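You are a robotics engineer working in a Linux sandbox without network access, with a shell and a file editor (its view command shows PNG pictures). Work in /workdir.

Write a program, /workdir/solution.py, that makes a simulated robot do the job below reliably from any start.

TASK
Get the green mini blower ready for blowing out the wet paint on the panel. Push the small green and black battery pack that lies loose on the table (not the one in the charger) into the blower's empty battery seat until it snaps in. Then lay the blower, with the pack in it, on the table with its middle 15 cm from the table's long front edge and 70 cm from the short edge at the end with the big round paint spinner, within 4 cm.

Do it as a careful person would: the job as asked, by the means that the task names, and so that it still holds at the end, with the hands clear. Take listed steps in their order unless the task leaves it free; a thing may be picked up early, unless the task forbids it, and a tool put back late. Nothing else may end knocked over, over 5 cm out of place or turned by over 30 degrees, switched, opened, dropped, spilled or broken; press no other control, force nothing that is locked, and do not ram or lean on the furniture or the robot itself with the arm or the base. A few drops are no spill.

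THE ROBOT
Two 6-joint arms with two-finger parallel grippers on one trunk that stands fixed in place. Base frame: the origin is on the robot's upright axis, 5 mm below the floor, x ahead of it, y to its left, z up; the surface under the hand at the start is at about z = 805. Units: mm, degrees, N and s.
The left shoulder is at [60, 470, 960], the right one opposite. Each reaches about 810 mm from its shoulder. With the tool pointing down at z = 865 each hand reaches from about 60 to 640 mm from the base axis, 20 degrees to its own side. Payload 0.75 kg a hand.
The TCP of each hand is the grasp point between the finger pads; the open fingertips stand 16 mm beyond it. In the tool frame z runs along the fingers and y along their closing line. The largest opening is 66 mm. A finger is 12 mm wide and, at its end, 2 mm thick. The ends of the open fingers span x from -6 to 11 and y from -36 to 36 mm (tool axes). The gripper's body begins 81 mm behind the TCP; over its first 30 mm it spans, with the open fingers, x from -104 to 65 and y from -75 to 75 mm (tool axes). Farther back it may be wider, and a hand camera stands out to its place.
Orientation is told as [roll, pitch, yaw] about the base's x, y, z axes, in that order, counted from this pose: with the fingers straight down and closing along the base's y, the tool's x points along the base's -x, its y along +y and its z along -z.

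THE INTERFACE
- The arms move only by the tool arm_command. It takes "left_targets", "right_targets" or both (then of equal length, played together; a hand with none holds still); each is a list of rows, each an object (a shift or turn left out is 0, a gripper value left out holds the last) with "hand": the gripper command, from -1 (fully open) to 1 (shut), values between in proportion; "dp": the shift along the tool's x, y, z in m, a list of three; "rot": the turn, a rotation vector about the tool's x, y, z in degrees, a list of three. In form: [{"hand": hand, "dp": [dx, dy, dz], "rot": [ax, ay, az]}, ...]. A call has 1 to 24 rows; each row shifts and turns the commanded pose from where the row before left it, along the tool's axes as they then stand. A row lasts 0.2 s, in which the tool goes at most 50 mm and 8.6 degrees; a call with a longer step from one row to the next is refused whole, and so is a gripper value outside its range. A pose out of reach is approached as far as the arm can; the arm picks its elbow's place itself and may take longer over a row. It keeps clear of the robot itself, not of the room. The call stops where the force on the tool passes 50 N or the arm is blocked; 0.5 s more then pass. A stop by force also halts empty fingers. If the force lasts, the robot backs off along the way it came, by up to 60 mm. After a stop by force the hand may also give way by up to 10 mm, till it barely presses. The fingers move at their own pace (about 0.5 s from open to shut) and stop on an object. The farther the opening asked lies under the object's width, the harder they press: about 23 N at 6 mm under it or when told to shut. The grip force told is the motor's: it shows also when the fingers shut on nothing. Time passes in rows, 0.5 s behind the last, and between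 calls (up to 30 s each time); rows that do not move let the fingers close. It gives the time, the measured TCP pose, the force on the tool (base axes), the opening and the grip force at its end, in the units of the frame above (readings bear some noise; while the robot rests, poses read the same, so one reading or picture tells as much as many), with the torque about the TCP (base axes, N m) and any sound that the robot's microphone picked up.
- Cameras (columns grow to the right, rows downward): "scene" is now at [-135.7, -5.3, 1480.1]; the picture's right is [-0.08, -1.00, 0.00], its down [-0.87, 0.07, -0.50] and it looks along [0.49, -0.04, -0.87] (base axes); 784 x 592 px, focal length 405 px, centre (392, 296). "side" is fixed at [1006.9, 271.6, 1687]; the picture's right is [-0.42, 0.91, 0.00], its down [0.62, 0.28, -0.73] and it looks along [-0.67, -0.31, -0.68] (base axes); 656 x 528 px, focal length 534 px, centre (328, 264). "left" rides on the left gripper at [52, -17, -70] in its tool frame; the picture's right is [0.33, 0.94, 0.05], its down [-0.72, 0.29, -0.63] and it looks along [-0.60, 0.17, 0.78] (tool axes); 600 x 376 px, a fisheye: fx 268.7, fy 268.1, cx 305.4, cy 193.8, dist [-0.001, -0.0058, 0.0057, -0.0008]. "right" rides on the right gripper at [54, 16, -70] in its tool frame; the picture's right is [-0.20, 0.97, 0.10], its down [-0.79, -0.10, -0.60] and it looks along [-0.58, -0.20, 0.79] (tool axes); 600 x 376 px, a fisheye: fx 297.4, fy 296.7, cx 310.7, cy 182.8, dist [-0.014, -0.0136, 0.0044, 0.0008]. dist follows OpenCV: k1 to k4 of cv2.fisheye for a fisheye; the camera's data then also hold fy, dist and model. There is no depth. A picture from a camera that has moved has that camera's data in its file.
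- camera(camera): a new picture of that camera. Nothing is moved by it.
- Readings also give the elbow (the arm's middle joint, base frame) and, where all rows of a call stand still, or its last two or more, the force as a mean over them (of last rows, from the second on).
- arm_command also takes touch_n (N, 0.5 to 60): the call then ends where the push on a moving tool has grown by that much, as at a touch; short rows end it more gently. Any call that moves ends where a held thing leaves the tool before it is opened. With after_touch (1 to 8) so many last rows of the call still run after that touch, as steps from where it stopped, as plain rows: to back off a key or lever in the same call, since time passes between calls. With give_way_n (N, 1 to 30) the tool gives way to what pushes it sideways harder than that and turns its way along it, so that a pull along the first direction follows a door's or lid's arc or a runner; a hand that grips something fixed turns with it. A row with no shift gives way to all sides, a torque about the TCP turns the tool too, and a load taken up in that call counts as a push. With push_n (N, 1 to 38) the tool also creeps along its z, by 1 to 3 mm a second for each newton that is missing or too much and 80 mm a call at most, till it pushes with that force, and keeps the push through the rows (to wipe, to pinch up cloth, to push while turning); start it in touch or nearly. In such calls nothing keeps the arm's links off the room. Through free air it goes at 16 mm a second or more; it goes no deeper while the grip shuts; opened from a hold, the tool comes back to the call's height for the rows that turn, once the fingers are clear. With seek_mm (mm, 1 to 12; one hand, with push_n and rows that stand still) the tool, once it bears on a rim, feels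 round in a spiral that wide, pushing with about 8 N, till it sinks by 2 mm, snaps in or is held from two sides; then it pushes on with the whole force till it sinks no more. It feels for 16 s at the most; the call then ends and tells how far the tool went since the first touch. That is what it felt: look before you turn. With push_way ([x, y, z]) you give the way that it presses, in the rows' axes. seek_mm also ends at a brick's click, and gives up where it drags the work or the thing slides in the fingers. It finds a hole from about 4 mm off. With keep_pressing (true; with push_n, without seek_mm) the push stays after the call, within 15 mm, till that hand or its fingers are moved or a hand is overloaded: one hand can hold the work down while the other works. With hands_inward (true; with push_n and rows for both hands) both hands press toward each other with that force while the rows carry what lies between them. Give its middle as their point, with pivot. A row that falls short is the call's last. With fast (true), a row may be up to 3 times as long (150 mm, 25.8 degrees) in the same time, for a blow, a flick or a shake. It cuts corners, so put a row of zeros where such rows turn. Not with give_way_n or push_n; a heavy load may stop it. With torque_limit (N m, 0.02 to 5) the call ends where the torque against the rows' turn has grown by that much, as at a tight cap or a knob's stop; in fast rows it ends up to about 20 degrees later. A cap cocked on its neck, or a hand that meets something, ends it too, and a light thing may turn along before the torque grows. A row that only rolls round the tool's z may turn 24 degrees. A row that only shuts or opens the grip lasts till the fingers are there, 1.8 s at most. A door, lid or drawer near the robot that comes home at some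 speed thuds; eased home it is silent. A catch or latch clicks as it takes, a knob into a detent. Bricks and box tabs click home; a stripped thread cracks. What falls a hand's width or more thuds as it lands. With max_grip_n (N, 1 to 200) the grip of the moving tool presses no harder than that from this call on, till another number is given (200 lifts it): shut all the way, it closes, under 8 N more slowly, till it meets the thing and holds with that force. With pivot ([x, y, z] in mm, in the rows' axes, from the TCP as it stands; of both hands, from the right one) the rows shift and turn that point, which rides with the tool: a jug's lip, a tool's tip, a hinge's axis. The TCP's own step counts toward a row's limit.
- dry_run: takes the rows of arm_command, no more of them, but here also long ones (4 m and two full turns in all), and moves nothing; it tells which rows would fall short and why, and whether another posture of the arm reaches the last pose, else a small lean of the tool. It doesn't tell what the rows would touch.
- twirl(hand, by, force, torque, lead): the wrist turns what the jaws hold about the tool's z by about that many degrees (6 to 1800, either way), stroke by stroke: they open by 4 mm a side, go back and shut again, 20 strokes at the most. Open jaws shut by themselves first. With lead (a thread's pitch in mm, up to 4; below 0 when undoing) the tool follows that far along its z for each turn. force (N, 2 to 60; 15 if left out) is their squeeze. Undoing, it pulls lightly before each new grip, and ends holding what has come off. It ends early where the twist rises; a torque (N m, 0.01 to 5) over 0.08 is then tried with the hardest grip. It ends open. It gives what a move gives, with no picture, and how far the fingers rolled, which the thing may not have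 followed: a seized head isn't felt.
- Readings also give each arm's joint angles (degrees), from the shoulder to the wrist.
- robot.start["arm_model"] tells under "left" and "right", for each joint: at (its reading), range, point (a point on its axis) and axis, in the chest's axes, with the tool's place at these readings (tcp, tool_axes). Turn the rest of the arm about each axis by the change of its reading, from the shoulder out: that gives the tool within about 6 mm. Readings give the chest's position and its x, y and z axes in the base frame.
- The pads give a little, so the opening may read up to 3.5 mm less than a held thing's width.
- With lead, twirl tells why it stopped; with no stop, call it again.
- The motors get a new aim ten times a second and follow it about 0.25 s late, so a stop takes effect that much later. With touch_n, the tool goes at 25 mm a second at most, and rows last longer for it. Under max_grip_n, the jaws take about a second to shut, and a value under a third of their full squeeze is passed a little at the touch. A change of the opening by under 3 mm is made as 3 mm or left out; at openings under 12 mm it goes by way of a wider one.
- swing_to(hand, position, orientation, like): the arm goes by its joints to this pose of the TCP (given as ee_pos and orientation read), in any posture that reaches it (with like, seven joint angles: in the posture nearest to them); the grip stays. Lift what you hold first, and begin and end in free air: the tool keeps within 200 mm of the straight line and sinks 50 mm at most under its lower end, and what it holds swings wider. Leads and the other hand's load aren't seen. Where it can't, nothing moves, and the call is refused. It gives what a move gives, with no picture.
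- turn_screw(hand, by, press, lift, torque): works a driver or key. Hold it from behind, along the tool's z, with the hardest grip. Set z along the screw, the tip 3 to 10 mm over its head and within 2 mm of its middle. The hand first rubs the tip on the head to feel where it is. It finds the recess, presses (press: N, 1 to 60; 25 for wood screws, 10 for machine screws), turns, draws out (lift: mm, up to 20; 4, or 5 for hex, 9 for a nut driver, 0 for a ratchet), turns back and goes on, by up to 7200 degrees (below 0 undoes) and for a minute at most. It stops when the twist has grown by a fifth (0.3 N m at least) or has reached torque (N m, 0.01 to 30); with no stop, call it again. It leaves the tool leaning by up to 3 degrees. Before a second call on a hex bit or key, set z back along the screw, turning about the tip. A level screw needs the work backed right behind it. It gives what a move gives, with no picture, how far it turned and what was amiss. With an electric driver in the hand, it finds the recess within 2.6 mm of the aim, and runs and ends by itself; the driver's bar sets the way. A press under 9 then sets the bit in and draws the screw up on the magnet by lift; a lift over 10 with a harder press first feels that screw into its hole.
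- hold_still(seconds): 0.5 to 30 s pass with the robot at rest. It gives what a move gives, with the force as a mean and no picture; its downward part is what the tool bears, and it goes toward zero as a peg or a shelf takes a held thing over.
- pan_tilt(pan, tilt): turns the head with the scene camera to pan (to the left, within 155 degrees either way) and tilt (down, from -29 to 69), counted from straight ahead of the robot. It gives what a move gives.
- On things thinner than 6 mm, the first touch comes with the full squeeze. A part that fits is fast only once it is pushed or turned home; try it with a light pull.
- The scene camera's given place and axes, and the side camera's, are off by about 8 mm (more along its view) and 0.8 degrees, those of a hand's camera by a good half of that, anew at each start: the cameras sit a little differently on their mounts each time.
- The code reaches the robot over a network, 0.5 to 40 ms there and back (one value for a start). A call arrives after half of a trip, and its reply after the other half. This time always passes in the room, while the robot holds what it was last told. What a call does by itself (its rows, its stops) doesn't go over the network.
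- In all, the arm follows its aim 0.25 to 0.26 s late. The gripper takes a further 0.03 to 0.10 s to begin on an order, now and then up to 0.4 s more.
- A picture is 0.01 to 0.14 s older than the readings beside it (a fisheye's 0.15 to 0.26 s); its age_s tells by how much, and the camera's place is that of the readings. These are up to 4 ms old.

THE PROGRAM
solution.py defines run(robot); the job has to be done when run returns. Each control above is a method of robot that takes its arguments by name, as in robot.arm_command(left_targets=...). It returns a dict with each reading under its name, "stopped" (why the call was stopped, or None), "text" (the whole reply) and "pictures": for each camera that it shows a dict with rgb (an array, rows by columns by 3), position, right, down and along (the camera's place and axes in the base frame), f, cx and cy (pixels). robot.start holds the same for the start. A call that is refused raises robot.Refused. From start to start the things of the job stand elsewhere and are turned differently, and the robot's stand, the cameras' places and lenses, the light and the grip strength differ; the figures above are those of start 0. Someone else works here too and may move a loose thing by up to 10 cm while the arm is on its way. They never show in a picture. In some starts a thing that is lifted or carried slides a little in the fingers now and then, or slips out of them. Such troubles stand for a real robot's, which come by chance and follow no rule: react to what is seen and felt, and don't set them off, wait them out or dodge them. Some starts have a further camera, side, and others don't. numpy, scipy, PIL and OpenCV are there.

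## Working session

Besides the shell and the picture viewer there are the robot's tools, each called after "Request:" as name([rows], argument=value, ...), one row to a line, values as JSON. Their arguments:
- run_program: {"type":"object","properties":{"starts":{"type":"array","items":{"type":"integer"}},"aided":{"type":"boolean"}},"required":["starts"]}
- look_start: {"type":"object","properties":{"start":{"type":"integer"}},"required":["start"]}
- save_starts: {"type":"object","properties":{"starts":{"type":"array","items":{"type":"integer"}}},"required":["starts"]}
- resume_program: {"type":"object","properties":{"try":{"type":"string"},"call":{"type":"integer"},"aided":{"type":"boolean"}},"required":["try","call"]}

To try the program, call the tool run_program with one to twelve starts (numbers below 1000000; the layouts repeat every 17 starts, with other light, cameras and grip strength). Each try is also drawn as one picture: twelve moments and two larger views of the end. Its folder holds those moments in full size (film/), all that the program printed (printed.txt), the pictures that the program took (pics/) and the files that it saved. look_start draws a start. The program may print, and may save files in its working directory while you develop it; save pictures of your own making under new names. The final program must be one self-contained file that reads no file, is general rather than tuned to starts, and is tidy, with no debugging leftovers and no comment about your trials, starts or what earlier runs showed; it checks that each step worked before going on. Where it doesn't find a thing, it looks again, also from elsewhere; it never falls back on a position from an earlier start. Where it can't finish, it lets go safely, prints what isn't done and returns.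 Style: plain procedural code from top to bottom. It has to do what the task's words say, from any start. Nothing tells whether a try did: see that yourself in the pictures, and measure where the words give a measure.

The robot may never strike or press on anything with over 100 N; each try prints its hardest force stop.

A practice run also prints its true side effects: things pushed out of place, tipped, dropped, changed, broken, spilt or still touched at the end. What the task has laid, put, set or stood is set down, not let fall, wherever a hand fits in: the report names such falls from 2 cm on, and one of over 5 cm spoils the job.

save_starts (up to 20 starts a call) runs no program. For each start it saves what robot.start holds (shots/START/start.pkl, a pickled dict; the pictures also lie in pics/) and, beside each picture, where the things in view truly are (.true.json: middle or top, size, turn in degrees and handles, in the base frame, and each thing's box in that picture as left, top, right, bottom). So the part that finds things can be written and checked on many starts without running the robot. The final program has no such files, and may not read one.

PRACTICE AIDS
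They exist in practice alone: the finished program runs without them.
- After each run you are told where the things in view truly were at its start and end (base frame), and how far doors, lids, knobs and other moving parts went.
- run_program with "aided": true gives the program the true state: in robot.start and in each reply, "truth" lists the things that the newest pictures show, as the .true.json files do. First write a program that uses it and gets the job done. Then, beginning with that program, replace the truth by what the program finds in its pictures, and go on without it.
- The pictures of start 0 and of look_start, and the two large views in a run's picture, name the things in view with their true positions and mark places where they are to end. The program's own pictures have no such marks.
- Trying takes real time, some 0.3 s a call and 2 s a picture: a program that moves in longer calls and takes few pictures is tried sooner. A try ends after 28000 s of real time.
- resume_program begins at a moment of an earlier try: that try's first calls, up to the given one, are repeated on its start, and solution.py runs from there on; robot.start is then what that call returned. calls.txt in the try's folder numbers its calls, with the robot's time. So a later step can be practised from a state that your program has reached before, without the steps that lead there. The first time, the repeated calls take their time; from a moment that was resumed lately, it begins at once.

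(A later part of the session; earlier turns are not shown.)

```bash
cd /workdir && cat src/48_plan.py src/50_look.py
```

```text
# ---------------------------------------------------------------- planning

def grip_at(tips, angle, lean=0, roll=0):
    """The tool's pose with its fingertips there, turned about z, rolled sideways and leant about the closing line."""
    return frame(tips) @ spin(z=angle) @ spin(x=roll) @ spin(y=lean + 180) @ inv(frame(TIPS))


def grips_at(tips, angle, lean, roll, width, room, cost):
    """The two grips on a part of the blower that differ by half a turn; the lowest corner keeps its height."""
    rise = shift(z=5 * np.sin(np.radians(abs(lean))))
    return [dict(pose=rise @ grip_at(tips, angle + half, lean * sign, roll * sign), width=width, opening=width + room,
                 cost=cost + (lean / 32) ** 2 + (roll / 25) ** 2) for half, sign in [(0, 1), (180, -1)]]


def blower_grips():
    """The blower is taken well away from its switch: by the grille's ring, the seat's end walls or the nozzle."""
    grips = []
    for lean in range(-40, 21, 10):
        grips += grips_at((0, 0, 53), 46 + lean / 4, lean, 0, 35, 9, max(lean, 0) / 25)
    for lean in range(-40, 1, 10):
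        grips += grips_at((-7.8, -44, 15), 90, lean, 0, 49, 14, 0.8)
    for lean, roll in product((0, 15, 30, 42), (0, -20, 20, -38, 38)):
        grips += grips_at((54, 19.9, 41) + turn([roll, 0, 0]) @ [0, 0, -13], 0, lean, roll, 18, 16, 1.8)
    return grips


def pack_grip(angle, lean):
    """The pack is taken by its ends (at 90 degrees) or its faces, with the fingertips just past its middle."""
    width = 40 if angle % 180 else 16
    return dict(pose=grip_at(PACK_MIDDLE, angle, lean) @ shift(z=3), width=width, opening=width + 18,
                cost=0.5 * (width < 30) + 0.5 * (lean % 90 > 0))


GRIPS = {"blower": blower_grips(),
         "pack": [pack_grip(angle, lean) for angle, lean in product((0, 90, 180, 270), np.arange(0, 360, 22.5))]}
# For seating, the fingertips stay high enough on the pack's ends to clear the seat's walls.
ABOVE_GRIP = 15
SEATING_GRIPS = [dict(pose=grip_at((0, 0, PACK_HEIGHT - ABOVE_GRIP), angle), width=41, opening=58, cost=cost, exact=True)
                 for angle, cost in [(90, 0), (270, 0.4)]]
PORCH = SEAT @ shift(0, -40, -SEAT[2, 3])  # the pack on the table before the seat's open side
LIFTS = {"blower": 14, "pack": 16}
RELAY_COST = 4
NO_PLAN = dict(cost=np.inf)
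PACK_POINTS = box((-21, 0, 21), (-9, 9), (0, 21, 42))
BLOWER_POINTS = np.array([(117, 20, 35), (-52, 16, 50), (-33, -53, 0), (17, -53, 0), (0, 45, 50)])
BODY_POINTS = np.vstack([box((-30, 30), (-75, 0, 75), [-81]), box((-104, -70, 65), (-30, 30), [-90]),
                         box((-40, 40), (-40, 40), [-200])])


def tool_points(gap):
    finger = np.vstack([box((-1, 9), [2], [16]), box((-6, 12), [8], [2]), box((-11, 15), [14], [-12]),
                        box((-15, 17), (15, 32), (-28, -50))]) + [0, gap / 2, 0]
    return np.vstack([finger, finger * [1, -1, 1], BODY_POINTS])


def strain(hand, tools):
    """How awkward each of the tool's poses is for the arm; infinite where the arm cannot take it."""
    _, shoulder, _, roll, bend, twist = joints_for(hand, tools).T
    span = norm(tools[:, :3, 3] - WRIST * tools[:, :3, 2] - SHOULDERS[hand], axis=1)
    able = ((tools[:, 2, 2] < -0.66) & (span < REACH) & (span > 230) & (shoulder < 77) & (bend > 15) & (bend < 118)
            & (abs(roll) < 120) & (abs(twist) < 165))
    camera_low = np.maximum(-tools[:, 2, 0], 0)
    cost = (np.maximum(span - 530, 0) / 26) ** 2 + np.maximum(abs(twist) - 140, 0) / 20 + camera_low
    return np.where(able, cost, np.inf)


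def crowding(job, poses, points):
    """A cost for each pose: how far its points leave the table's free front strip, toward paints and bottles."""
    poses = inv(job["table"]) @ poses
    depth, along, height = (poses[:, :3, :3] @ points.T + poses[:, :3, 3:]).swapaxes(0, 1)
    beyond = np.maximum(depth - 255, along - GOAL[1, 3] - 90)
    return np.minimum(beyond, 210 - height).max(1, initial=0) / 10


def efforts(job, poses, grips):
    """How awkward it is to hold a thing at these poses: a row for each hand and grip, a column for each pose."""
    tools = np.vstack([poses @ grip["pose"] for grip in grips])
    costs = crowding(job, tools, BODY_POINTS) + np.repeat([grip["cost"] for grip in grips], len(poses))
    return np.reshape([costs + np.maximum(strain(hand, tools), strain(hand, tools @ shift(z=-40))) for hand in HANDS],
                      (-1, len(poses)))


def route_to(name, first, last):
    """Poses of a thing that is lifted a little, carried straight and lowered."""
    lift, centre = shift(z=LIFTS[name]), frame(PACK_MIDDLE)
    carried = [pose @ inv(centre) for pose in line(lift @ first @ centre, lift @ last @ centre, 25)]
    return np.array([first, lift @ first, *carried, last])


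def things_stay_apart(name, route, other):
    """Whether the carried thing stays off the other thing, which is at that pose."""
    packs = inv(route) @ other if name == "blower" else inv(other) @ route
    at_first = clearance(BLOWER, apply(packs[1], PACK_POINTS))
    return clearance(BLOWER, sweep(packs[2:], PACK_POINTS)) > min(at_first, 18)


def hand_can_follow(name, route, hand, grip, other):
    """Whether the arm can go the whole route with this grip, and its gripper stays off the other thing."""
    tools = route @ grip["pose"]
    if strain(hand, tools).max() == np.inf or abs(np.diff(joints_for(hand, tools), axis=0)).max() > 90:
        return False
    ends = [pose @ shift(z=-back) for pose in tools[[0, -1]] for back in (0, 30, 60)]
    points = np.vstack([sweep(tools, tool_points(grip["width"])), sweep(ends, tool_points(grip["opening"]))])
    return other is None or clearance(PACK if name == "blower" else BLOWER, apply(inv(other), points)) > 8


def best_move(job, task, first, costs):
    """The easiest move from a pose to one of the task's poses, each of which has its cost."""
    name, goals, other, ways = task["name"], task["poses"], task["other"], list(product(HANDS, task["grips"]))
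    costs = (efforts(job, np.array([first]), task["grips"]) + task["efforts"] + costs
             + norm(goals[:, :3, :3] - first[:3, :3], axis=(1, 2)) / 3
             + norm(goals[:, :3, 3] - first[:3, 3], axis=1) / (200 if name == "blower" else 90))
    best = NO_PLAN
    for goal in np.argsort(costs.min(0))[:80]:
        if costs[:, goal].min() >= best["cost"]:
            break
        route = route_to(name, first, goals[goal])
        if other is None or things_stay_apart(name, route, other):
            for way in np.argsort(costs[:, goal])[:8]:
                hand, grip = ways[way]
                if costs[way, goal] < best["cost"] and hand_can_follow(name, route, hand, grip, other):
                    best = dict(name=name, hand=hand, grip=grip, route=route, goal=goal, cost=costs[way, goal])
    return best


def cheapest(*plans):
    return min(NO_PLAN, *plans, key=lambda plan: plan["cost"])


def best_chain(job, task, first, costs, relays=2):
    """The first move of the easiest chain of moves, with so many new grips on the way at most."""
    best = best_move(job, task, first, costs)
    hopes = np.full(len(costs), np.inf)
    for _ in range(relays):
        onward = (task["efforts"] + np.minimum(costs, hopes)).min(1, keepdims=True)
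        hopes = RELAY_COST + (task["efforts"] + onward).min(0)
    for _ in range(4 * relays):
        plan = best_move(job, task, first, hopes)
        if plan["cost"] >= best["cost"] - 0.5:
            break
        rest = RELAY_COST + best_chain(job, task, plan["route"][-1], costs, relays - 1)["cost"]
        best = cheapest(best, dict(plan, cost=plan["cost"] - hopes[plan["goal"]] + rest))
        hopes[plan["goal"]] = np.inf
    return best


def task_for(job, name, poses, grips, other):
    """The poses to which a thing may be brought, with the effort of each; the table's edge is shunned."""
    risks = np.maximum(115 - depth_of(job, poses), 0) / (40 if name == "blower" else 12)
    risks += crowding(job, poses, BLOWER_POINTS if name == "blower" else PACK_POINTS)
    return dict(name=name, poses=poses, grips=grips, other=other, efforts=efforts(job, poses, grips) + risks)


def spots(job, depths):
    """Level poses all over the free strip of the table."""
    top = shift(z=job["height"] - job["table"][2, 3]) @ job["table"]
    return np.array([top @ shift(depth, along) @ spin(z=angle)
                     for depth, along, angle in product(depths, range(-1310, -740, 55), range(0, 360, 20))])


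def depth_of(job, poses):
    return (inv(job["table"]) @ poses)[..., 0, 3]


def blower_spots(job):
    poses = spots(job, (80, 115, 150))
    return poses[norm((poses - job["blower"])[:, :2] * [60, 60, 0, 1], axis=(1, 2)) > 20]


def plan_seating(job, blower):
    """A way to bring the standing pack before the seat and on into it, with the blower at that pose."""
    if not upright(job["pack"]) or not 60 < depth_of(job, blower @ PORCH) < 250:
        return NO_PLAN
    task = task_for(job, "pack", np.array([blower @ PORCH]), SEATING_GRIPS, blower)
    return best_move(job, task, job["pack"], 2 * efforts(job, np.array([blower @ SEAT @ shift(z=15)]), SEATING_GRIPS))


def plan_blower_to_pack(job):
    """A move that brings the seat toward a place where the pack can be put in."""
    task = task_for(job, "blower", blower_spots(job), GRIPS["blower"], job["pack"])
    return best_chain(job, task, job["blower"], np.array([plan_seating(job, pose)["cost"] for pose in task["poses"]]))


def plan_standing_pack(job):
    """A move that brings the pack toward standing upright, within easy reach and off the blower."""
    standing = spots(job, (110, 160))
    standing = standing[apart(standing, job["blower"] @ BLOWER_MIDDLE) > 130]
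    standing = standing[apart(standing, job["pack"]) > 40 * job["pack"][2, 2]]
    rests = [*RESTS["pack"], PACK_ON_FACE @ spin(z=180), PACK_ON_END @ spin(z=180)]
    task = task_for(job, "pack", np.vstack([standing @ rest for rest in rests]), GRIPS["pack"], job["blower"])
    costs = np.full(len(task["poses"]), np.inf)
    costs[:len(standing)] = 2 * efforts(job, standing, SEATING_GRIPS).min(0)
    return best_chain(job, task, job["pack"], costs)


def plan_making_room(job):
    """A move that takes the blower away from a pack that cannot be got at."""
    task = task_for(job, "blower", blower_spots(job), GRIPS["blower"], job["pack"])
    room = apart(task["poses"] @ BLOWER_MIDDLE, job["pack"])
    return best_move(job, task, job["blower"], np.maximum(220 - room, 0) / 8)


def plan_at_seat(job, pose):
    """The handiest way to bring the fingers to a pack that has this pose in the blower's axes."""
    grips = [dict(grip, pose=pose @ grip["pose"]) for grip in SEATING_GRIPS]
    costs = efforts(job, np.array([job["blower"]]), grips).ravel()
    return cheapest(*[dict(name="blower", hand=hand, grip=grip, route=[job["blower"]], cost=cost)
                      for (hand, grip), cost in zip(product(HANDS, grips), costs)])


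def plan_seat_in_reach(job):
    task = task_for(job, "blower", blower_spots(job), GRIPS["blower"], None)
    return best_chain(job, task, job["blower"], 2 * efforts(job, task["poses"] @ job["in seat"], SEATING_GRIPS).min(0))


def plan_laying(job):
    """A move that brings the blower to its place, or to where the other hand can take it on."""
    goal = shift(z=job["height"] - job["table"][2, 3]) @ job["table"] @ GOAL
    ends = [goal @ spin(z=angle) @ inv(BLOWER_MIDDLE) for angle in range(0, 360, 10)]
    task = task_for(job, "blower", np.vstack([ends, blower_spots(job)]), GRIPS["blower"], None)
    return best_chain(job, task, job["blower"], np.where(np.arange(len(task["poses"])) < len(ends), 0, np.inf))


def first_plan(job, *planners):
    for planner in planners:
        plan = planner(job)
        if plan["cost"] < np.inf:
            return plan
    raise Setback("no safe way is found to move the blower or the pack")


# ---------------------------------------------------------------- finding the blower and the pack

def look(job, hand):
    view = prepare(call(job, "camera", camera=hand)["pictures"][hand])
    view["pose"] = tool_pose(job, hand) @ job[hand]["mount"]
    hide(view, fingers(finger_gap(job, hand)), tool_pose(job, hand))
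    return view


def find_camera(job, hand):
    """Find where the hand's camera truly sits on the tool, from how it sees the fingers."""
    for twist in (30, -60, 30):
        view = prepare(call(job, "camera", camera=hand)["pictures"][hand])
        tool = read_pose(job["reply"], hand)
        eye = apply(inv(tool), view["pose"][:3, 3])
        fits = [fit(view, fingers(finger_gap(job, hand)), tool @ frame(offset), (8, 8, 8, 0.25, 0.25, 0.25),
                    (30, 24, 16, 10, 6, 4, 2.5, 2), eye) for offset in box((0, -7, 7), (0, -7, 7), [0])]
        pose, share = best_of(fits)
        if share > 0.75:
            job[hand]["mount"] = inv(pose) @ view["pose"]
            return
        follow(job, hand, [shift(420, SHOULDERS[hand][1] * 0.55, job["height"] + 240) @ spin(z=twist) @ spin(y=180)], 30)
    raise Setback(f"the {hand} camera does not show the fingers clearly")


def best_of(fits):
    return max(fits, key=lambda found: found[1], default=(None, 0.0))


def in_work_area(job, place):
    """Whether a place is on the front part of the table; the charger and the paints stand behind that."""
    depth, along, _ = apply(inv(job["table"]), place)
    return -20 < depth < 360 and -1550 < along < -350


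def search(job, view, name, doubt):
    """Look for the thing at the green patches of the view, lying and turned in every way; gives its pose and a score."""
    least, shape = 1200 if name == "blower" else 60, SHAPES[name]
    places = [at for at, area in green_spots(view, job["height"] + 35) if area > least and in_work_area(job, at)]
    tries = [best_of([slide(view, shape, shift(x, y, job["height"]) @ spin(z=angle) @ rest, 35) for angle in angles])
             for (x, y, _), rest, angles in product(places[:3], RESTS[name], np.arange(0, 360, 14.4).reshape(5, 5))]
    fits = []
    for start, _ in sorted(tries, key=lambda found: -found[1])[:3 * len(RESTS[name])]:
        pose, share = fit(view, shape, slide(view, shape, start, 10)[0], doubt)
        afloat = np.hypot(1, (pose[2, 3] - start[2, 3]) / 40)
        fits.append((pose, share ** 0.7 * slide(view, shape, pose, 6)[1] ** 0.3 / afloat))
    return best_of(fits)


def search_with_head(job, name):
    """Find the thing roughly, with the arms out of the way; tells whether it was seen."""
    for hand in HANDS:
        park(job, hand)
    for pan, tilt in [(-5, 52), (-40, 50), (30, 50)]:
        view = head_view(job, pan, tilt)
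        if name == "pack":
            hide(view, BLOWER, slide(view, BLOWER, job["blower"], 30)[0])
        pose, score = search(job, view, name, (10, 10, 0.1, 0.1, 0.1, 8))
        if score > (0.5 if name == "blower" else 0.3):
            job[name] = pose
            return True
    return False


def level(job, hand, view, pose):
    """Blame the tilt seen in a thing that stands on the table on the hand's readings; gives its pose anew."""
    if not upright(pose):
        return pose
    skew = turn(np.degrees(np.cross(pose[:3, 2], [0, 0, 1]))) @ job[hand]["skew"]
    if norm(turn_of(skew)) > 10:
        job[hand]["skew"] = np.eye(3)
        raise Setback("a thing does not rest level")
    before, job[hand]["skew"] = tool_pose(job, hand), skew
    change = tool_pose(job, hand) @ inv(before)
    view["pose"] = change @ view["pose"]
    return change @ pose


def neighbour(job, name):
    """The parts of the other thing, where it is known to be."""
    if name == "pack":
        return placed(BLOWER, job["blower"])
    return placed(PACK, job["blower"] @ job["in seat"]) if job["in seat"] is not None else []


def track(job, hand, view, name):
    """Find a thing again that should be about where it was last seen."""
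    shape, beside, tilt = SHAPES[name], neighbour(job, name), 1.2 if upright(job[name]) else 0.05
    pose, share = fit(view, shape, job[name], (5, 5, 5, tilt, tilt, 3), beside=beside)
    for (x, y, rise), enough in zip(box((0, -9, 9), (0, -9, 9), (0, -8, 8)), np.linspace(0.8, 0.6, 27)):
        if share < enough:
            start = shift(x, y) @ slide(view, shape, shift(z=rise) @ job[name], 25)[0]
            pose, share = best_of([(pose, share), fit(view, shape, start, (8, 8, 8, tilt, tilt, 6), beside=beside)])
    if share < 0.5:
        raise Setback(f"the {name} is no longer where it was")
    job[name] = level(job, hand, view, pose)


def go_and_look(job, place, side, hands=HANDS):
    """Bring a hand's camera to look at the place aslant, best from the side with that heading; gives the hand."""
    target = (*place[:2], job["height"] + 40)
    tools = np.array([grip_at(target, angle, lean) @ shift(aside, 0, -80)
                      for angle, lean, aside in product(range(0, 360, 15), (0, 10, -15, 25, -30, 40), (0, 25))])
    choices = []
    for hand in hands:
        eyes = unit((tools @ job[hand]["mount"])[:, :3, 3] - target)
        costs = (strain(hand, tools) + crowding(job, tools, BODY_POINTS)
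                 + abs(np.degrees(np.arccos(eyes[:, 2])) - 34) / 6 + abs(wrap(heading(eyes.T) - side)) / 50)
        choices.append((costs.min(), hand, costs.argmin()))
    cost, hand, best = min(choices)
    if cost == np.inf:
        raise Setback("a thing lies out of reach")
    travel(job, hand, tools[best])
    return hand


def inspect_blower(job, hands=HANDS):
    """Look at the blower from near by, and at whether a pack stands in its seat."""
    side = heading(-job["blower"][:3, 1]) + 25 * variation(job)
    hand = go_and_look(job, apply(job["blower"], (0, -30, 0)), side, hands)
    view = look(job, hand)
    pose, score = search(job, view, "blower", (10, 10, 12, 3, 3, 8))
    if score < 0.55:
        raise Setback("the blower is no longer where it was")
    job["blower"] = level(job, hand, view, pose)
    check_seat(job, view)
    track(job, hand, view, "blower")
    job["height"] = job["blower"][2, 3]


def check_seat(job, view):
    """Note how the pack stands in the seat, in the blower's axes, if the picture's green is better explained with it."""
    seen = inv(view["pose"]) @ job["blower"]
    points = apply(SEAT, np.random.default_rng(0).uniform((-25, -45, 0), (25, 18, 55), (5000, 3)))
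    pixels = project(view, apply(seen, points))[None]
    green, free = [sample(np.float32(layer), pixels)[0] > 0.5 for layer in (greens(view), view["free"])]
    empty = shades_seen(BLOWER, inv(seen)[:3, 3], points)
    found = []
    for stance in [shift(aside) @ stance for aside, stance in product((0, -2, 2), STANCES)]:
        filled = shades_seen(BLOWER + placed(PACK, stance), inv(seen)[:3, 3], points)
        votes = np.where(green == (filled == GREEN), 1, -1)[((filled == GREEN) != (empty == GREEN)) & free & (empty != MIXED)]
        found.append((stance, votes.sum(), len(votes)))
    stance, lead, count = best_of(found)
    job["in seat"] = stance if upright(stance) and (job["snapped"] or lead > 12 + count / 5) else None


def inspect_pack(job):
    """Find the loose pack from near by: where the head sees it, or else all round the blower."""
    stations = [(job["blower"][:3, 3] + turn([0, 0, angle]) @ [50, 0, 0], angle) for angle in (0, -90, 90, 180)]
    if search_with_head(job, "pack"):
        away = heading(job["pack"][:3, 3] - job["blower"][:3, 3])
        stations = [(job["pack"][:3, 3], away + angle) for angle in (0, 70, -70)] + stations
    for place, side in stations:
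        hand = go_and_look(job, place, side)
        view = look(job, hand)
        blower, score = search(job, view, "blower", (10, 10, 8, 2, 2, 8))
        if score > 0.6 and norm(blower[:3, 3] - place) < 150:
            blower = job["blower"] = level(job, hand, view, blower)
        hide(view, BLOWER, blower if score > 0.6 else job["blower"])
        pose, score = search(job, view, "pack", (10, 10, 6, 2, 2, 8))
        if score > 0.55 and apart(pose, job["blower"] @ SEAT) > 17:
            job["pack"] = level(job, hand, view, pose)
            if not upright(job["pack"]) or find_plus_sign(job, view):
                return
    raise Setback("the loose pack is not to be seen")


def find_plus_sign(job, view):
    """Turn the standing pack's pose so that x points to the white plus sign; tells whether that was clear."""
    marks = []
    for end in (1, -1):
        points = apply(job["pack"], grid(end * np.arange(11, 17.6, 0.5), np.arange(-4.5, 4.6, 0.5), 41.8))
        pixels = project(view, apply(inv(view["pose"]), points))
        colour = sample(view["rgb"], pixels)
        paleness = colour[..., 2] / (colour[..., 1] + 0.02)
        marks.append((np.percentile(paleness, 92) - np.percentile(paleness, 30)) * (sample(view["free"], pixels).mean() > 0.8))
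    if marks[1] > marks[0]:
        job["pack"] = job["pack"] @ spin(z=180)
    return max(marks) > 2 * min(marks) + 0.05
```

```bash
cd /workdir && cat src/20_shapes.py src/30_vision.py src/45_table.py; cat dev/dbg.py dev/spy.py dev/x4.py dev/quit.py tr.sh dev/ed.py; ls dev; ls runs | tail -15
```

```text
# ---------------------------------------------------------------- shapes

def box(xs, ys, zs):
    return np.array(list(product(xs, ys, zs)), float)


def soft_box(xs, ys, zs, radius):
    rounding = unit(box((0, 1), (0, 1), (0, 1))[1:]) * radius
    return np.vstack([corner + side * (rounding - radius)
                      for corner, side in zip(box(xs, ys, zs), box(*[(-1, 1)] * 3))])


def lathe(x, y, profile, count=32):
    """Points of an upright round body; the profile lists (radius, height)."""
    angles = np.arange(count) * 2 * np.pi / count
    return np.array([(x + r * np.cos(a), y + r * np.sin(a), z) for r, z in profile for a in angles])


def pipe(*sections):
    """Points of a round body along x; a section is (x, y, z, radius)."""
    return np.vstack([lathe(y, z, [(r, x)], 20)[:, [2, 0, 1]] for x, y, z, r in sections])


def balls(radius, *centres):
    rings = np.radians([-75, -45, -15, 15, 45, 75])
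    ball = lathe(0, 0, list(zip(radius * np.cos(rings), radius * np.sin(rings))), 12)
    return np.vstack([ball + centre for centre in centres])


def solid(parts):
    """A shape made of convex parts, each as (shade, corners, face planes)."""
    return [(shade, points, np.unique(ConvexHull(points).equations.round(5), axis=0)) for shade, points in parts]


def placed(shape, pose):
    return [(shade, apply(pose, points), planes @ inv(pose)) for shade, points, planes in shape]


def clearance(shape, points):
    """About how near the nearest of the points comes to the shape."""
    return min((points.reshape(-1, 3) @ planes[:, :3].T + planes[:, 3]).max(1).min() for _, _, planes in shape)


def shades_seen(shape, eye, targets):
    """The shade of the first part that each ray from the eye through a target meets."""
    ways = unit(targets - eye)
    depth, shades = np.full(len(ways), np.inf), np.full(len(ways), LIGHT)
    for shade, points, planes in shape:
        middle = points.mean(0)
        near = np.flatnonzero(norm(np.cross(ways, middle - eye), axis=1) <= norm(points - middle, axis=1).max())
        slope = ways[near] @ planes[:, :3].T
        reach = -(planes[:, :3] @ eye + planes[:, 3]) / np.where(slope == 0, 1e-12, slope)
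        enter = np.where(slope < 0, reach, 0).max(1)
        met = (enter < np.where(slope >= 0, reach, np.inf).min(1)) & (enter < depth[near])
        depth[near[met]], shades[near[met]] = enter[met], shade
    return shades


# ---------------------------------------------------------------- finding shapes in pictures

def prepare(picture):
    """A view: the picture with the table's colour made white, and the camera's pose."""
    rgb = picture["rgb"].astype(np.float32)
    bright = rgb.mean(2)
    rgb /= np.median(rgb[bright >= np.percentile(bright, 65)], axis=0) + 1e-3
    axes = Rotation.from_matrix(np.transpose([picture["right"], picture["down"], picture["along"]])).as_matrix()
    return dict(picture, rgb=rgb, bright=rgb.mean(2), green=rgb @ np.float32([-0.75, 1, -0.25]),
                free=np.ones_like(bright), pose=frame(picture["position"], axes))


def greens(view):
    return (view["green"] > 0.07) & (view["green"] > 0.45 * view["bright"])


def rim(points, eye, spacing):
    """Evenly spaced points round a convex part as the eye sees it, and the way outward at each."""
    way = unit(points.mean(0) - eye)
    across = unit(np.cross(way, [0.6, 0.8, 0.01]))
    rays = (points - eye) @ np.transpose([across, np.cross(way, across), way])
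    flat = rays[:, :2] / np.maximum(rays[:, 2:], 5)
    ring = cv2.convexHull(np.float32(flat * 1000), returnPoints=False).ravel()
    ring = np.append(ring, ring[0])
    run = np.append(0, np.cumsum(norm(np.diff(flat[ring], axis=0), axis=1)))
    part, side = np.modf(np.interp(np.arange(0, run[-1], spacing), run, np.arange(len(run))))
    first, last = points[ring[side.astype(int)]], points[np.roll(ring, -1)[side.astype(int)]]
    spots = first + (last - first) * part[:, None]
    return spots, unit(np.cross(last - first, spots - eye))


def silhouette(view, shape, pose):
    """A picture of the shape's shades, with the higher parts over the lower ones."""
    seen = inv(view["pose"]) @ pose
    image = np.zeros(view["free"].shape, np.uint8)
    for shade, points, _ in shape:
        pixels = project(view, apply(seen, rim(points, inv(seen)[:3, 3], 2 / view["f"])[0]))
        cv2.fillPoly(image, [np.int32(pixels.clip(-9999, 9999).round())], shade)
    return image


def hide(view, shape, pose):
    """Leave out what the shape covers."""
    view["free"] = view["free"] * (cv2.dilate(silhouette(view, shape, pose), np.ones((7, 7))) == 0)


def outline(shape, eye, pixel, beside=()):
    """The shape's visible edges: points, steps of a pixel to their stronger side, and which are green."""
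    points, steps = map(np.vstack, zip(*[rim(corners, eye, 3 * pixel) for _, corners, _ in shape]))
    steps *= norm(points - eye, axis=1, keepdims=True) * pixel
    probes = np.vstack([points + steps * k for k in (-2.5, -0.1, 0.1, 2.5)])
    deep, inner, outer, far = shades = shades_seen([*shape, *beside], eye, probes).reshape(4, -1)
    clear = (deep == inner) & (outer == far) & (inner != outer) & (shades.max(0) < MIXED)
    green = (inner == GREEN) | (outer == GREEN)
    steps *= np.where(inner == np.where(green, GREEN, LIGHT), 1, -1)[:, None]
    return points[clear], steps[clear], green[clear]


def edges(view, pixels, normals, green, span):
    """Along each normal: the pixel where green or brightness falls off, whether it does, whether it could be seen."""
    offsets = np.arange(-span - 3, span + 3.1, 0.5)
    lines = pixels[:, None] + normals[:, None] * offsets[:, None]
    beside = (normals[:, ::-1] * [1, -1])[:, None]
    values = sum(np.where(green[:, None], sample(view["green"], lines + beside * k),
                          sample(view["bright"], lines + beside * k)) for k in (-1, 0, 1)) / 3
    free = sample(view["free"], lines) > 0.99
    fall = cv2.filter2D(values, -1, np.float32([[1, 2, 2, 0, -2, -2, -1]]) / 5)
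    high, low = values[:, 1:-11], np.minimum(values[:, 11:-1], values[:, 8:-4])
    before, here, after = fall[:, 5:-7], fall[:, 6:-6], fall[:, 7:-5]
    is_edge = ((here > before) & (here >= after) & (high - low > 0.06) & free[:, 1:-11] & free[:, 11:-1]
               & (low < high * np.where(green, 0.45, 0.8)[:, None]))
    merit = is_edge * (high - low) / (abs(high) + 0.1) * np.sqrt(abs(here)) / (1 + 2 * (offsets[6:-6] / span) ** 2)
    best = np.arange(len(pixels)), merit.argmax(1)
    offset = offsets[6:-6][best[1]] + (before - after)[best] / np.minimum((before + after - 2 * here)[best], -1e-6) / 4
    visible = free[:, len(offsets) // 2]
    return pixels + normals * offset[:, None], is_edge[best] & visible, visible


def fit(view, shape, pose, doubt, spans=(14, 9, 6, 4, 2.5, 2), pivot=(0, 0, 30), beside=()):
    """Fit the shape's outline to the picture; doubt tells how far the pose may be off, in mm and degrees.

    Beside lists parts of other things, where they are. Gives the pose and the share of the outline that fits."""
    centre = frame(apply(pose, pivot))
    prior = np.diag(np.array(doubt, float) ** -2)
    change = np.zeros(6)

    def seen(by):
        return inv(view["pose"]) @ centre @ nudge(by) @ inv(centre) @ pose

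    def misses(by):
        return ((project(view, apply(seen(by), points)) - targets) * normals).sum(1)

    for span in spans:
        around = placed(beside, inv(view["pose"] @ seen(change)))
        points, steps, green = outline(shape, inv(seen(change))[:3, 3], 1 / view["f"], around)
        if len(points) < 5:
            return pose, 0.0
        pixels = project(view, apply(seen(change), points))
        normals = unit(project(view, apply(seen(change), points + steps)) - pixels)
        targets, found, visible = edges(view, pixels, normals, green, span)
        slopes = np.array([misses(change + step) - misses(change) for step in np.eye(6) / 100]) * 100
        for width in (span, span / 2, span / 4, span / 4):
            miss = misses(change)
            weighted = slopes * found / (1 + (miss / width) ** 2) ** 2 / (span / 2) ** 2
            change -= np.linalg.solve(weighted @ slopes.T + prior, weighted @ miss + prior @ change)
    share = (found & (abs(misses(change)) < 1.5)).sum() / max(visible.sum(), 0.4 * len(points))
    return view["pose"] @ seen(change), share


def green_spots(view, height):
    """The places of the green patches at about that height, each with its area in square mm, largest first."""
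    mask = cv2.morphologyEx(np.uint8(greens(view) * view["free"]), cv2.MORPH_CLOSE, np.ones((3, 3)))
    _, _, stats, centres = cv2.connectedComponentsWithStats(mask)
    places = on_level(view["pose"], sight_lines(view, centres[1:]), height)
    areas = stats[1:, cv2.CC_STAT_AREA] * (norm(places - view["pose"][:3, 3], axis=1) / view["f"]) ** 2
    return [(places[k], areas[k]) for k in np.argsort(-areas)]


def slide(view, shape, pose, reach):
    """Shift the pose over the table to where the shape's green and black cover the picture's best.

    Gives the pose and how well they agree, from 0 to 1."""
    drawn = silhouette(view, shape, pose)
    middle = apply(pose, np.vstack([points for _, points, _ in shape]).mean(0))
    margin = int(reach * view["f"] / norm(middle - view["pose"][:3, 3])) + 1
    left, top, width, height = cv2.boundingRect(drawn)
    if width == 0:
        return pose, 0.0
    wanted = np.float32(np.dstack([drawn == GREEN, drawn == DARK])[top:top + height, left:left + width])
    window = np.s_[top:top + height + 2 * margin, left:left + width + 2 * margin]
    green, dark, free = [np.pad(np.float32(layer), margin)[window]
                         for layer in (greens(view), np.clip((0.9 - view["bright"]) / 0.5, 0, 1), view["free"])]
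    shown = np.dstack([green, dark * (1 - green)]) * free[..., None]
    common = cv2.matchTemplate(shown, wanted, cv2.TM_CCORR)
    expected = cv2.matchTemplate(free, wanted.sum(2), cv2.TM_CCORR)
    stray = shown[..., 0].sum() - cv2.matchTemplate(shown[..., 0], wanted[..., 0], cv2.TM_CCORR)
    _, match, _, corner = cv2.minMaxLoc(common / np.maximum(expected + stray, 0.5 * wanted.sum() + 1))
    pixel = project(view, apply(inv(view["pose"]), middle)) + corner - margin
    return frame(on_level(view["pose"], sight_lines(view, pixel), middle[2]) - middle) @ pose, match


# ---------------------------------------------------------------- finding the table with the head

def variation(job):
    """0 at first, then 1 or -1 by turns, so that a look that failed is not repeated from the very same place."""
    return (len(job["setbacks"]) + 1) % 3 - 1


def head_view(job, pan, tilt):
    call(job, "pan_tilt", pan=pan, tilt=tilt)
    call(job, "hold_still", seconds=0.5)
    view = prepare(call(job, "camera", camera="scene")["pictures"]["scene"])
    return dict(view, pose=view["pose"] @ job["head mount"])


def grid(xs, ys, z=0.0):
    return np.stack(np.meshgrid(xs, ys, [z], indexing="ij"), axis=-1)[:, :, 0]


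def plan_view(view, points):
    """The logarithm of the colour at these points; not a number outside the picture."""
    pixels = project(view, apply(inv(view["pose"]), points))
    return np.where(sample(view["free"], pixels)[..., None] > 0.99, np.log(sample(view["rgb"], pixels) + 0.15), np.nan)


def common_spots(first, second, points, reach):
    """Patches of the table's top that both views show, each in its own camera's axes."""
    plans = [plan_view(view, points) for view in (first, second)]
    lit = (np.minimum(*plans).mean(2) > np.log(0.5))
    plans = [cv2.GaussianBlur(plan, None, 1) - cv2.GaussianBlur(plan, None, 6) for plan in np.nan_to_num(plans)]
    pairs = []
    for row, column in product(range(30, len(points) - 30, 16), range(30, len(points[0]) - 30, 16)):
        patch, around = [np.s_[row - half:row + half + 1, column - half:column + half + 1] for half in (14, 14 + reach)]
        if lit[patch].all():
            likeness = cv2.matchTemplate(plans[1][around], plans[0][patch], cv2.TM_CCOEFF_NORMED)
            _, best, _, peak = cv2.minMaxLoc(cv2.resize(likeness, None, fx=9, fy=9, interpolation=cv2.INTER_LANCZOS4))
            offset = (np.array(peak) - 4) / 9 - reach
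            if best > 0.6 and abs(offset).max() < reach - 0.5:
                pairs.append([points[row, column], sample(points, [[offset + [column, row]]])[0, 0]])
    pairs = np.reshape(pairs, (-1, 2, 3))
    return apply(inv(first["pose"]), pairs[:, 0]), apply(inv(second["pose"]), pairs[:, 1])


def head_mount(views, height):
    """How the head's camera sits off its given place: the error that makes all views of the table agree."""
    points = grid(np.arange(150, 1000, 2.5), np.arange(-800, 950, 2.5), height)
    error = np.zeros(6)

    def misses(by):
        found = []
        for (first, second), (here, there) in zip(combinations(views, 2), spots):
            one, other = [view["pose"] @ nudge(by) for view in (first, second)]
            found.append(1000 * (unit(apply(inv(other), on_level(one, here, height))) - unit(there)).ravel())
        found = np.concatenate(found)
        return np.append(found / (1 + found ** 2) ** 0.4, by / [6, 6, 9, 0.8, 0.8, 0.8])

    for reach in (14, 3):
        mended = [dict(view, pose=view["pose"] @ nudge(error)) for view in views]
        spots = [common_spots(first, second, points, reach) for first, second in combinations(mended, 2)]
        error = least_squares(misses, error).x
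    return nudge(error)


def brightening(views, points):
    """For each row of points: how much brighter it gets across that row, over most of its length."""
    plan = np.hstack([plan_view(view, points).mean(2) for view in views])
    steps = np.ma.masked_invalid(np.minimum(plan[5:-3], plan[8:]) - np.maximum(plan[3:-5], plan[1:-7]))
    return np.pad(np.ma.median(steps, axis=1).filled(0) * (steps.count(1) > 20), 4)


def table_corner(views, height):
    """The front corner at the spinner's end: x runs back along the short edge, the long edge along -y."""
    depths, lengths = np.arange(100, 600, 3.0), np.arange(1300, 500, -3.0)
    poses = [shift(z=height) @ spin(z=angle) for angle in np.arange(-15, 15.1, 0.3)]
    steps = np.array([brightening(views, apply(pose, grid(depths, np.arange(-500, 700, 20.0)))) for pose in poses])
    best = steps.max(1).argmax()
    front = steps[best] * (abs(depths - depths[steps[best].argmax()]) < 35)
    # The table's darker side face shows in front of the top, so the innermost step is the edge.
    edge = poses[best] @ shift(x=depths[front >= 0.5 * front.max()].max(initial=0) - 1.5)
    side = brightening(views, apply(edge, grid(np.arange(20, 400, 8.0), lengths)).swapaxes(0, 1))
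    if min(front.max(), side.max()) < 0.08:
        raise Setback("the table's edges are not clear to see")
    return edge @ shift(y=lengths[side.argmax()])


def find_table(job):
    """Look round with the head, a little differently at each try, and find the table's edges."""
    for hand in HANDS:
        park(job, hand)
    job["head mount"] = np.eye(4)
    views = [head_view(job, pan + 6 * variation(job), tilt) for pan, tilt in [(58, 36), (30, 60), (5, 38), (-20, 58)]]
    job["head mount"] = head_mount(views, job["height"])
    job["head views"] = [dict(view, pose=view["pose"] @ job["head mount"]) for view in views]
    job["table"] = table_corner(job["head views"], job["height"])



# ---- debugging wrappers
import sys,functools,time
LOG=open('trace.txt','w');J={}
def say(*a): print(len(J['robot'].log)-1,*a,file=LOG,flush=True)
def tr(n):
    for l in J['robot'].log[::-1]:
        if l[0]=='camera': return [(t['centre'],t['yaw'],t['tilt']) for t in l[2].get('truth',[]) if t['name']=={'blower':'mini blower','pack':'battery pack'}[n]] or ''
def rel():
    b,p=tr('blower'),tr('pack')
    if not(b and p): return ''
    B=frame(b[0][0])@spin(z=b[0][1])@shift(-30.5,4,-30.5)
    return 'TRUE mid %s tilt %s'%((apply(inv(B@SEAT),p[0][0])-[0,0,21]).round(),p[0][2])
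def hook(name,before=None,after=None):
    f=globals()[name]
    def g(*a,**k):
        if before: before(*a,**k)
        try: r=f(*a,**k)
        except Setback as e:
            if not getattr(e,'seen',0):
                e.seen=1;say('!! SETBACK',name,e)
                if name in('track','check_hold'): show(J['view'],[(J['fit'][0],J['fit'][1])],'FAIL %s %.2f'%(name,J['fit'][2]))
            raise
        if after: after(r,*a,**k)
        return r
    globals()[name]=g
def _fit(r,view,shape,*a,**k): J['view']=view;J['fit']=(shape,*r);J.setdefault('shares',[]).append(round(r[1],2))
def sh(): return ' '.join('%.2f'%s for s in J.pop('shares',[]))
hook('fit',after=_fit)
hook('next_step',lambda job:(J.update(job=job),say('== step; snapped',job['snapped'])))
hook('find_camera',after=lambda r,job,h:say('camera',h,max(J.pop('shares'))))
hook('table_corner',after=lambda r,*a:say('table',fmt(r),'goal',(r@GOAL)[:3,3]))
def _search(r,job,view,name,doubt):
    say('search',name,'hand' if 'dist' in view else 'head','%.2f'%r[1],fmt(r[0]) if r[0] is not None else None,tr(name),'|',sh())
    if 'dist' in view or r[1]<.5: show(view,[(SHAPES[name],r[0])] if r[0] is not None else [],'search %s %.2f'%(name,r[1]))
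hook('search',after=_search)
def _track(r,job,h,view,name):
    s=sh();say(' track',h,name,s,fmt(job[name]),'skew',turn_of(job[h]['skew'])[:2],tr(name))
    if max(map(float,s.split()))<.75 or job['held']: show(view,[(SHAPES[name],job[name])]+([(PACK,tool_pose(job,h)@job['held']['pose'])] if job['held'] else []),'track '+s)
    if job['held']: say('   pack-seat',fmt(inv(job['blower']@SEAT)@tool_pose(job,h)@job['held']['pose']))
hook('track',after=_track)
hook('home_in',after=lambda r,job,h,name,pose,tol,**k:say('  homed',fmt(inv(job[name]@pose)@tool_pose(job,h))))
def _take(job,p):
    T=p['route'][0]@p['grip']['pose'];J['grip']=p['grip']['pose']
    say('TAKE',p['name'],p['hand'],'width',p['grip']['width'],'lean %.0f roll %.0f'%tuple(np.degrees(np.arcsin(T[2,:2]))),'cost %.1f'%p['cost'],fmt(p['route'][0]),'->',fmt(p['route'][-1]))
hook('take',_take,lambda r,job,p:(say('  gap',finger_gap(job,p['hand']),job['reply'][p['hand']+'_grip_force']),show(J['view'],[(SHAPES[p['name']],job[p['name']])],'take')))
def _hold(r,job):
    H=job['held'];s=sh();D=inv(H['pose']);tips=(3.9,0,16.15)
    say(' hold',s,'slid',apply(D,tips)-apply(J['grip'],tips),turn_of(D@inv(J['grip'])),tr(H['name']))
    if max(map(float,s.split()))<.75: show(r,[(SHAPES[H['name']],tool_pose(job,H['hand'])@H['pose'])],'hold '+s)
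hook('check_hold',after=_hold)
def _seat(r,job,view):
    s='votes %d/%d'%J['best'];say('seat',s,fmt(inv(SEAT)@job['in seat']) if job['in seat'] is not None else None,rel())
    if job['in seat'] is not None or job['snapped']: show(view,[(BLOWER,job['blower']),(PACK,job['blower']@(SEAT if job['in seat'] is None else job['in seat']))],'seat '+s)
hook('check_seat',after=_seat)
hook('best_of',after=lambda r,f:J.update(best=tuple(r[1:])))
hook('find_plus_sign',after=lambda r,job,view:say('plus',r,fmt(job['pack'])))
def _st(job,h):
    r=job['reply'];T=tool_pose(job,h)
    return f"tips-seat {apply(inv(job['blower']@SEAT)@T,(3.9,0,16.15))} z {T[2,3]:.1f} F {r[h+'_ft_force']}"
hook('sink',after=lambda r,job,h,pose,f:say(' sink',r,_st(job,h),'short %.1f'%(tool_pose(job,h)-pose)[2,3]))
hook('bear_down',after=lambda r,job,h,p,f:say(' bear',f,_st(job,h)))
hook('call',after=lambda r,*a,**k:r.get('heard') and say('   HEARD',r['heard']))
for n in('put_pack_in','press_on_top','straighten','let_go'): hook(n,lambda *a,n=n,**k:say(n))
hook('miss_at_goal',after=lambda r,job:say('miss',r))
_run=run
def run(robot):
    robot=J['robot']=Spy(robot)
    try: _run(robot)
    finally:
        try:
            robot.pan_tilt(pan=5,tilt=50);r=robot.camera(camera='scene');say('END',tr('blower'),tr('pack'),'cpu %.0f'%time.process_time())
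        finally: dump(robot)
import pickle
np.set_printoptions(suppress=True,linewidth=200,precision=1)
class Spy:
    def __init__(s,r): s.r=r;s.start=r.start;s.Refused=r.Refused;s.log=[('start',{},r.start)]
    def __getattr__(s,n):
        def f(**k):
            r=getattr(s.r,n)(**k);s.log.append((n,k,r));return r
        return f
IM=[]
def bgr(v): return np.ascontiguousarray((255*(v['rgb'][...,::-1].clip(0,1.5)/1.5)**.7).astype(np.uint8))
def show(v,items,txt=''):
    im=bgr(v)
    for (shape,pose),col in zip(items,[(255,255,0),(0,0,255),(255,0,255)]):
        T=inv(v['pose'])@pose
        for p in project(v,apply(T,outline(shape,inv(T)[:3,3],1/v['f'])[0])): cv2.circle(im,tuple((p.clip(-999,9999)*16).astype(int)),10,col,-1,cv2.LINE_AA,4)
    cv2.putText(im,f'{len(IM)} '+txt,(3,15),0,.5,(0,255,255));IM.append(cv2.resize(im,(600,376)))
def dump(robot):
    pickle.dump(robot.log,open('log.pkl','wb'))
    for k in range(0,len(IM),9):
        a=IM[k:k+9];a+=[a[0]*0]*(-len(a)%3)
        cv2.imwrite(f'sheet{k//9}.jpg',np.vstack([np.hstack(a[i:i+3]) for i in range(0,len(a),3)]))
def fmt(T): return f'{T[:3,3]} {turn_of(T)}'
def FIRST(job):
    h='right';seat=job['blower']@SEAT
    ease(job,h);peek(job,h,'eased')
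    for k in range(4):
        move(job,h,shift(z=6)@tool_pose(job,h),pace=5);peek(job,h,'lifted')
    raise Quit
class Quit(BaseException): pass
_run2=run
def run(robot):
    try: _run2(robot)
    except Quit: pass
def peek(job,h,txt):
    v=look(job,h);say(txt,_st(job,h),'gap',finger_gap(job,h),rel(),tr('blower'));show(v,[],txt)
#!/bin/sh
# usage: tr.sh run from to [pattern]
awk -v a=$2 -v b=$3 '$1>=a && $1<=b' runs/$1/trace.txt | grep -E "${4:-.}" | sed -E 's/  */ /g; s/\[ /[/g; s/ \]/]/g; s/\[-?0\. -?0\. /[/g; s/\.0([],)])/\1/g; s/\| .*//; s/, / /g; s/\[\(\[/T(/; s/\)\]/)/' | cut -c1-170
def sub(f,a,b):
    import glob
    f=glob.glob('/workdir/src/'+f+'*')[0]
    s=open(f).read();assert s.count(a)==1,(f,a,s.count(a));open(f,'w').write(s.replace(a,b))
def func(f,name,new):
    import glob,re
    f=glob.glob('/workdir/src/'+f+'*')[0];s=open(f).read()
    m=re.search(r'^def '+name+r'\(.*?(?=^\S|\Z)',s.replace('\ndef '+name+'(','\nXef '+name+'(').replace('Xef '+name+'(','def '+name+'('),re.S|re.M)
    a=s.index('def '+name+'(');n=re.search(r'\n\n\n(?=\S|\Z)|\Z',s[a:]);b=a+n.end()
    open(f,'w').write(s[:a]+(new.strip('\n')+('\n\n\n' if n.group() else '\n') if new else '')+s[b:])
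base.py
cam.py
carve.py
collect.py
collect2.py
dbg.py
e2.py
e3.py
e4.py
e5.py
ed.py
fitblower.py
fitfinger.py
head.py
jl.py
lg.py
lib.py
models.py
pics.py
plot5.py
pt.py
quit.py
sfm.py
spy.py
st.py
state.py
t1.py
t2.py
t3.py
t4.py
t5.py
t6.py
table0.py
track0.py
views0.pkl
x1.py
x2.py
x3.py
x4.py
xa.py
016_start30
017_start19
018_start19
019_start19
021_start19
021_start21
021_start23
021_start24
021_start26
021_start27
021_start29
021_start31
021_start32
021_start33
022_start19
```

```bash
cd /workdir && for r in 021_start19 021_start21 021_start24 021_start27 021_start31 016_start19; do echo == $r; ./tr.sh $r 0 260 'sink|bear|HEARD|put_pack|press_on|straigh|gap' | awk '/put_pack_in/{p=1} p' | head -22 | cut -c1-130; done
```

```text
== 021_start19
81 put_pack_in
92 gap 40.9 33.0
93 !! SETBACK put_pack_in stopped in row 5 (right hand): the held thing left the tool; the commanded pose is now the measured one
113 put_pack_in
124 gap 40.9 33.2
143 sink False tips-seat [0.9 -0.4 48.2] z 876.1 F [-9.9 -11 -1.4] short 0.6
146 sink False tips-seat [1. 0.7 44.6] z 872.5 F [-7.5 -10.3 3.7] short 2.0
154 sink True tips-seat [4.5 3.4 36.2] z 864.2 F [1.2 0.7 17.1] short 12.9
155 bear 10 tips-seat [1.9 1.8 35.8] z 863.7 F [-1.4 -2.5 8.8]
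156 bear 14 tips-seat [1.7 1.7 35.8] z 863.7 F [6.6 9.1 17.4]
157 bear 18 tips-seat [1.6 1.6 35.6] z 863.5 F [8.3 9.1 20.2]
158 bear 22 tips-seat [1.5 1.6 35.4] z 863.3 F [3.1 3.5 18.4]
159 bear 26 tips-seat [0.9 1.4 34.7] z 862.6 F [1 1.4 20.4]
160 bear 30 tips-seat [-1.2 0.4 31.3] z 859.2 F [4.5 5.2 23]
161 bear 34 tips-seat [-3.2 -1.2 25.2] z 853.1 F [5.5 5.3 24.8]
162 bear 38 tips-seat [-3.3 -0.8 24.1] z 852.0 F [1.9 4.6 31.7]
163 bear 42 tips-seat [-3.2 -0.8 23.8] z 851.7 F [3.7 3.9 38.3]
164 bear 46 tips-seat [-2.9 -0.9 23.7] z 851.6 F [0.9 2.6 38.2]
165 bear 50 tips-seat [-2.9 -0.9 23.7] z 851.6 F [1.7 2.9 41.6]
255 HEARD thud
== 021_start21
72 put_pack_in
83 gap 40.8 32.3
102 sink False tips-seat [0.6 -0.9 49.4] z 879.7 F [2.3 3.2 7.1] short 1.6
105 sink False tips-seat [1.5 0.7 45.] z 875.4 F [2.2 2.8 9] short 2.3
113 sink True tips-seat [4.6 1.5 36.] z 866.4 F [1.9 0.6 18.9] short 12.5
114 bear 10 tips-seat [2.2 0.4 35.9] z 866.3 F [0.2 -0.1 10.2]
115 bear 14 tips-seat [2.3 0.3 35.9] z 866.3 F [1.5 1.8 12.5]
116 bear 18 tips-seat [1.8 0.2 35.8] z 866.2 F [4.9 5.4 15.5]
117 bear 22 tips-seat [1.7 0.2 35.8] z 866.2 F [5.9 3.8 17.7]
118 bear 26 tips-seat [1.7 0.2 35.7] z 866.1 F [7.9 8 23.6]
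119 bear 30 tips-seat [1. -0. 35.4] z 865.8 F [1.5 1.7 21.4]
120 bear 34 tips-seat [0.9 0.1 34.4] z 864.8 F [8.9 9.2 28.2]
121 bear 38 tips-seat [0.9 0.1 34.3] z 864.7 F [5.3 3.4 29.9]
122 bear 42 tips-seat [0.8 -0. 34.2] z 864.6 F [8 6.7 32.3]
123 HEARD snap
123 bear 46 tips-seat [-3.6 -2.3 27.4] z 857.7 F [3.4 2.9 28.1]
147 gap 34.5 33.1
158 sink True tips-seat [10.2 44.6 45.5] z 890.1 F [0.1 0.3 2] short 34.6
== 021_start24
79 put_pack_in
90 gap 40.9 26.2
109 sink False tips-seat [0.3 -2. 48.7] z 879.8 F [2.5 2.4 7.3] short 1.1
112 sink False tips-seat [1. -1.5 44.7] z 875.8 F [4.5 2.6 7.5] short 2.1
120 sink True tips-seat [3.7 -1.2 35.7] z 866.8 F [2.1 0.2 16.9] short 12.3
121 bear 10 tips-seat [2.1 -0.9 35.7] z 866.8 F [5.1 2.4 9.5]
122 bear 14 tips-seat [1.3 -0.9 35.6] z 866.7 F [10.4 8.5 15.7]
123 bear 18 tips-seat [0.8 -0.8 35.7] z 866.8 F [8.2 4.5 16.9]
124 bear 22 tips-seat [-0.4 -0.4 32.3] z 863.4 F [6.2 3.4 15.7]
125 HEARD snap
125 bear 26 tips-seat [-2.7 -0.3 28.1] z 859.2 F [3.2 2.8 18.6]
151 gap 34.5 26.1
166 sink True tips-seat [10.3 43. 35.9] z 878.3 F [-15.8 -18.6 2.7] short 24.0
== 021_start27
173 put_pack_in
190 gap 41.2 22.1
209 sink False tips-seat [0.5 -2. 50.6] z 875.4 F [22.4 18.4 -1.8] short 0.1
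212 sink False tips-seat [-0.3 0. 45.4] z 870.2 F [7.3 8 8.2] short -0.1
220 sink True tips-seat [0.9 1.6 36.8] z 861.6 F [10.7 9.7 19.4] short 10.5
221 bear 10 tips-seat [-0.2 0.5 36.8] z 861.6 F [-11.7 -9.7 10.5]
222 bear 14 tips-seat [-0.2 0.4 36.8] z 861.6 F [-11.6 -8.9 12.2]
223 bear 18 tips-seat [-0.4 0.2 36.7] z 861.5 F [-10.6 -9.3 13.8]
224 HEARD snap
224 bear 22 tips-seat [-1.2 -2. 29.5] z 854.2 F [-3.4 -1.1 14.3]
== 021_start31
82 put_pack_in
92 gap 40.7 32.9
110 sink False tips-seat [0. -2.1 47.5] z 861.3 F [-2 0 2.8] short -0.3
113 sink False tips-seat [1. -0.6 44.] z 857.8 F [-2.9 -3.5 6] short 1.2
121 sink True tips-seat [5. 0.6 35.6] z 849.4 F [3.2 2.1 16.3] short 12.0
122 bear 10 tips-seat [4.7 0.7 35.3] z 849.1 F [12.6 9 12.6]
123 bear 14 tips-seat [2.6 0.1 35.2] z 848.9 F [6 3.1 15.4]
124 bear 18 tips-seat [2.6 0.1 35.1] z 848.8 F [-0.7 -2.1 15.7]
125 bear 22 tips-seat [2. 0. 34.7] z 848.4 F [0.5 -1.2 18]
126 bear 26 tips-seat [2.1 0.3 34.7] z 848.4 F [8.8 5.2 23.9]
127 bear 30 tips-seat [2. 0.3 34.3] z 848.0 F [8.5 5.2 24.6]
128 HEARD snap
128 bear 34 tips-seat [-1.6 -1. 26.9] z 840.6 F [10.2 7.4 23.9]
155 gap 49.1 32.5
171 sink True tips-seat [1.9 0.3 -0.2] z 818.7 F [-3.5 -6.4 6.9] short 28.4
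== 016_start19
80 put_pack_in
91 gap 40.9 32.6
109 sink False tips-seat [1.7 -1.7 46.2] z 872.5 F [12.6 17.9 -1.6] short 0.3
112 sink False tips-seat [0.5 -0.2 42.1] z 868.4 F [-6.8 -13.7 1.5] short 1.2
119 sink True tips-seat [3.5 1.7 37.] z 863.3 F [0.9 -0.4 13.5] short 15.3
120 bear 10 tips-seat [1.4 0.6 36.5] z 862.8 F [-4 -6.8 9.2]
121 bear 14 tips-seat [1.4 0.5 36.4] z 862.7 F [-4.9 -11.2 11.7]
122 bear 18 tips-seat [1.3 0.6 36.4] z 862.7 F [1 -0.7 17.4]
123 bear 22 tips-seat [1.3 0.5 36.2] z 862.5 F [6.5 8.3 22.6]
124 bear 26 tips-seat [1.1 0.4 36.] z 862.3 F [5.1 8.2 22.6]
125 bear 30 tips-seat [0.5 0.3 35.2] z 861.5 F [5.3 6.3 24.6]
126 bear 34 tips-seat [-2.3 -1.5 28.] z 854.2 F [-1.2 -3.8 20.7]
127 bear 38 tips-seat [-1.9 -1.3 27.7] z 853.9 F [8.4 13.1 38.1]
142 press_on_top
160 sink False tips-seat [0.7 1.8 36.5] z 863.9 F [-0.3 0 4.5] short 1.4
161 bear 10 tips-seat [-3. -0.5 27.3] z 854.7 F [1 1.8 4.6]
162 bear 14 tips-seat [-4.7 -1.8 16.7] z 844.1 F [1.2 3.2 6.5]
163 bear 18 tips-seat [-1.8 -0.3 16.8] z 844.2 F [3.3 7.4 20.4]
164 bear 22 tips-seat [-1.6 -0.1 16.8] z 844.2 F [1.4 4.4 22.7]
165 bear 26 tips-seat [-1.5 -0.1 16.8] z 844.2 F [6.8 11.4 27.8]
166 bear 30 tips-seat [-1.5 -0.1 16.8] z 844.2 F [6.4 10.9 32.3]
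167 bear 34 tips-seat [-1.5 -0.1 16.8] z 844.2 F [8.7 14.1 34.7]
```

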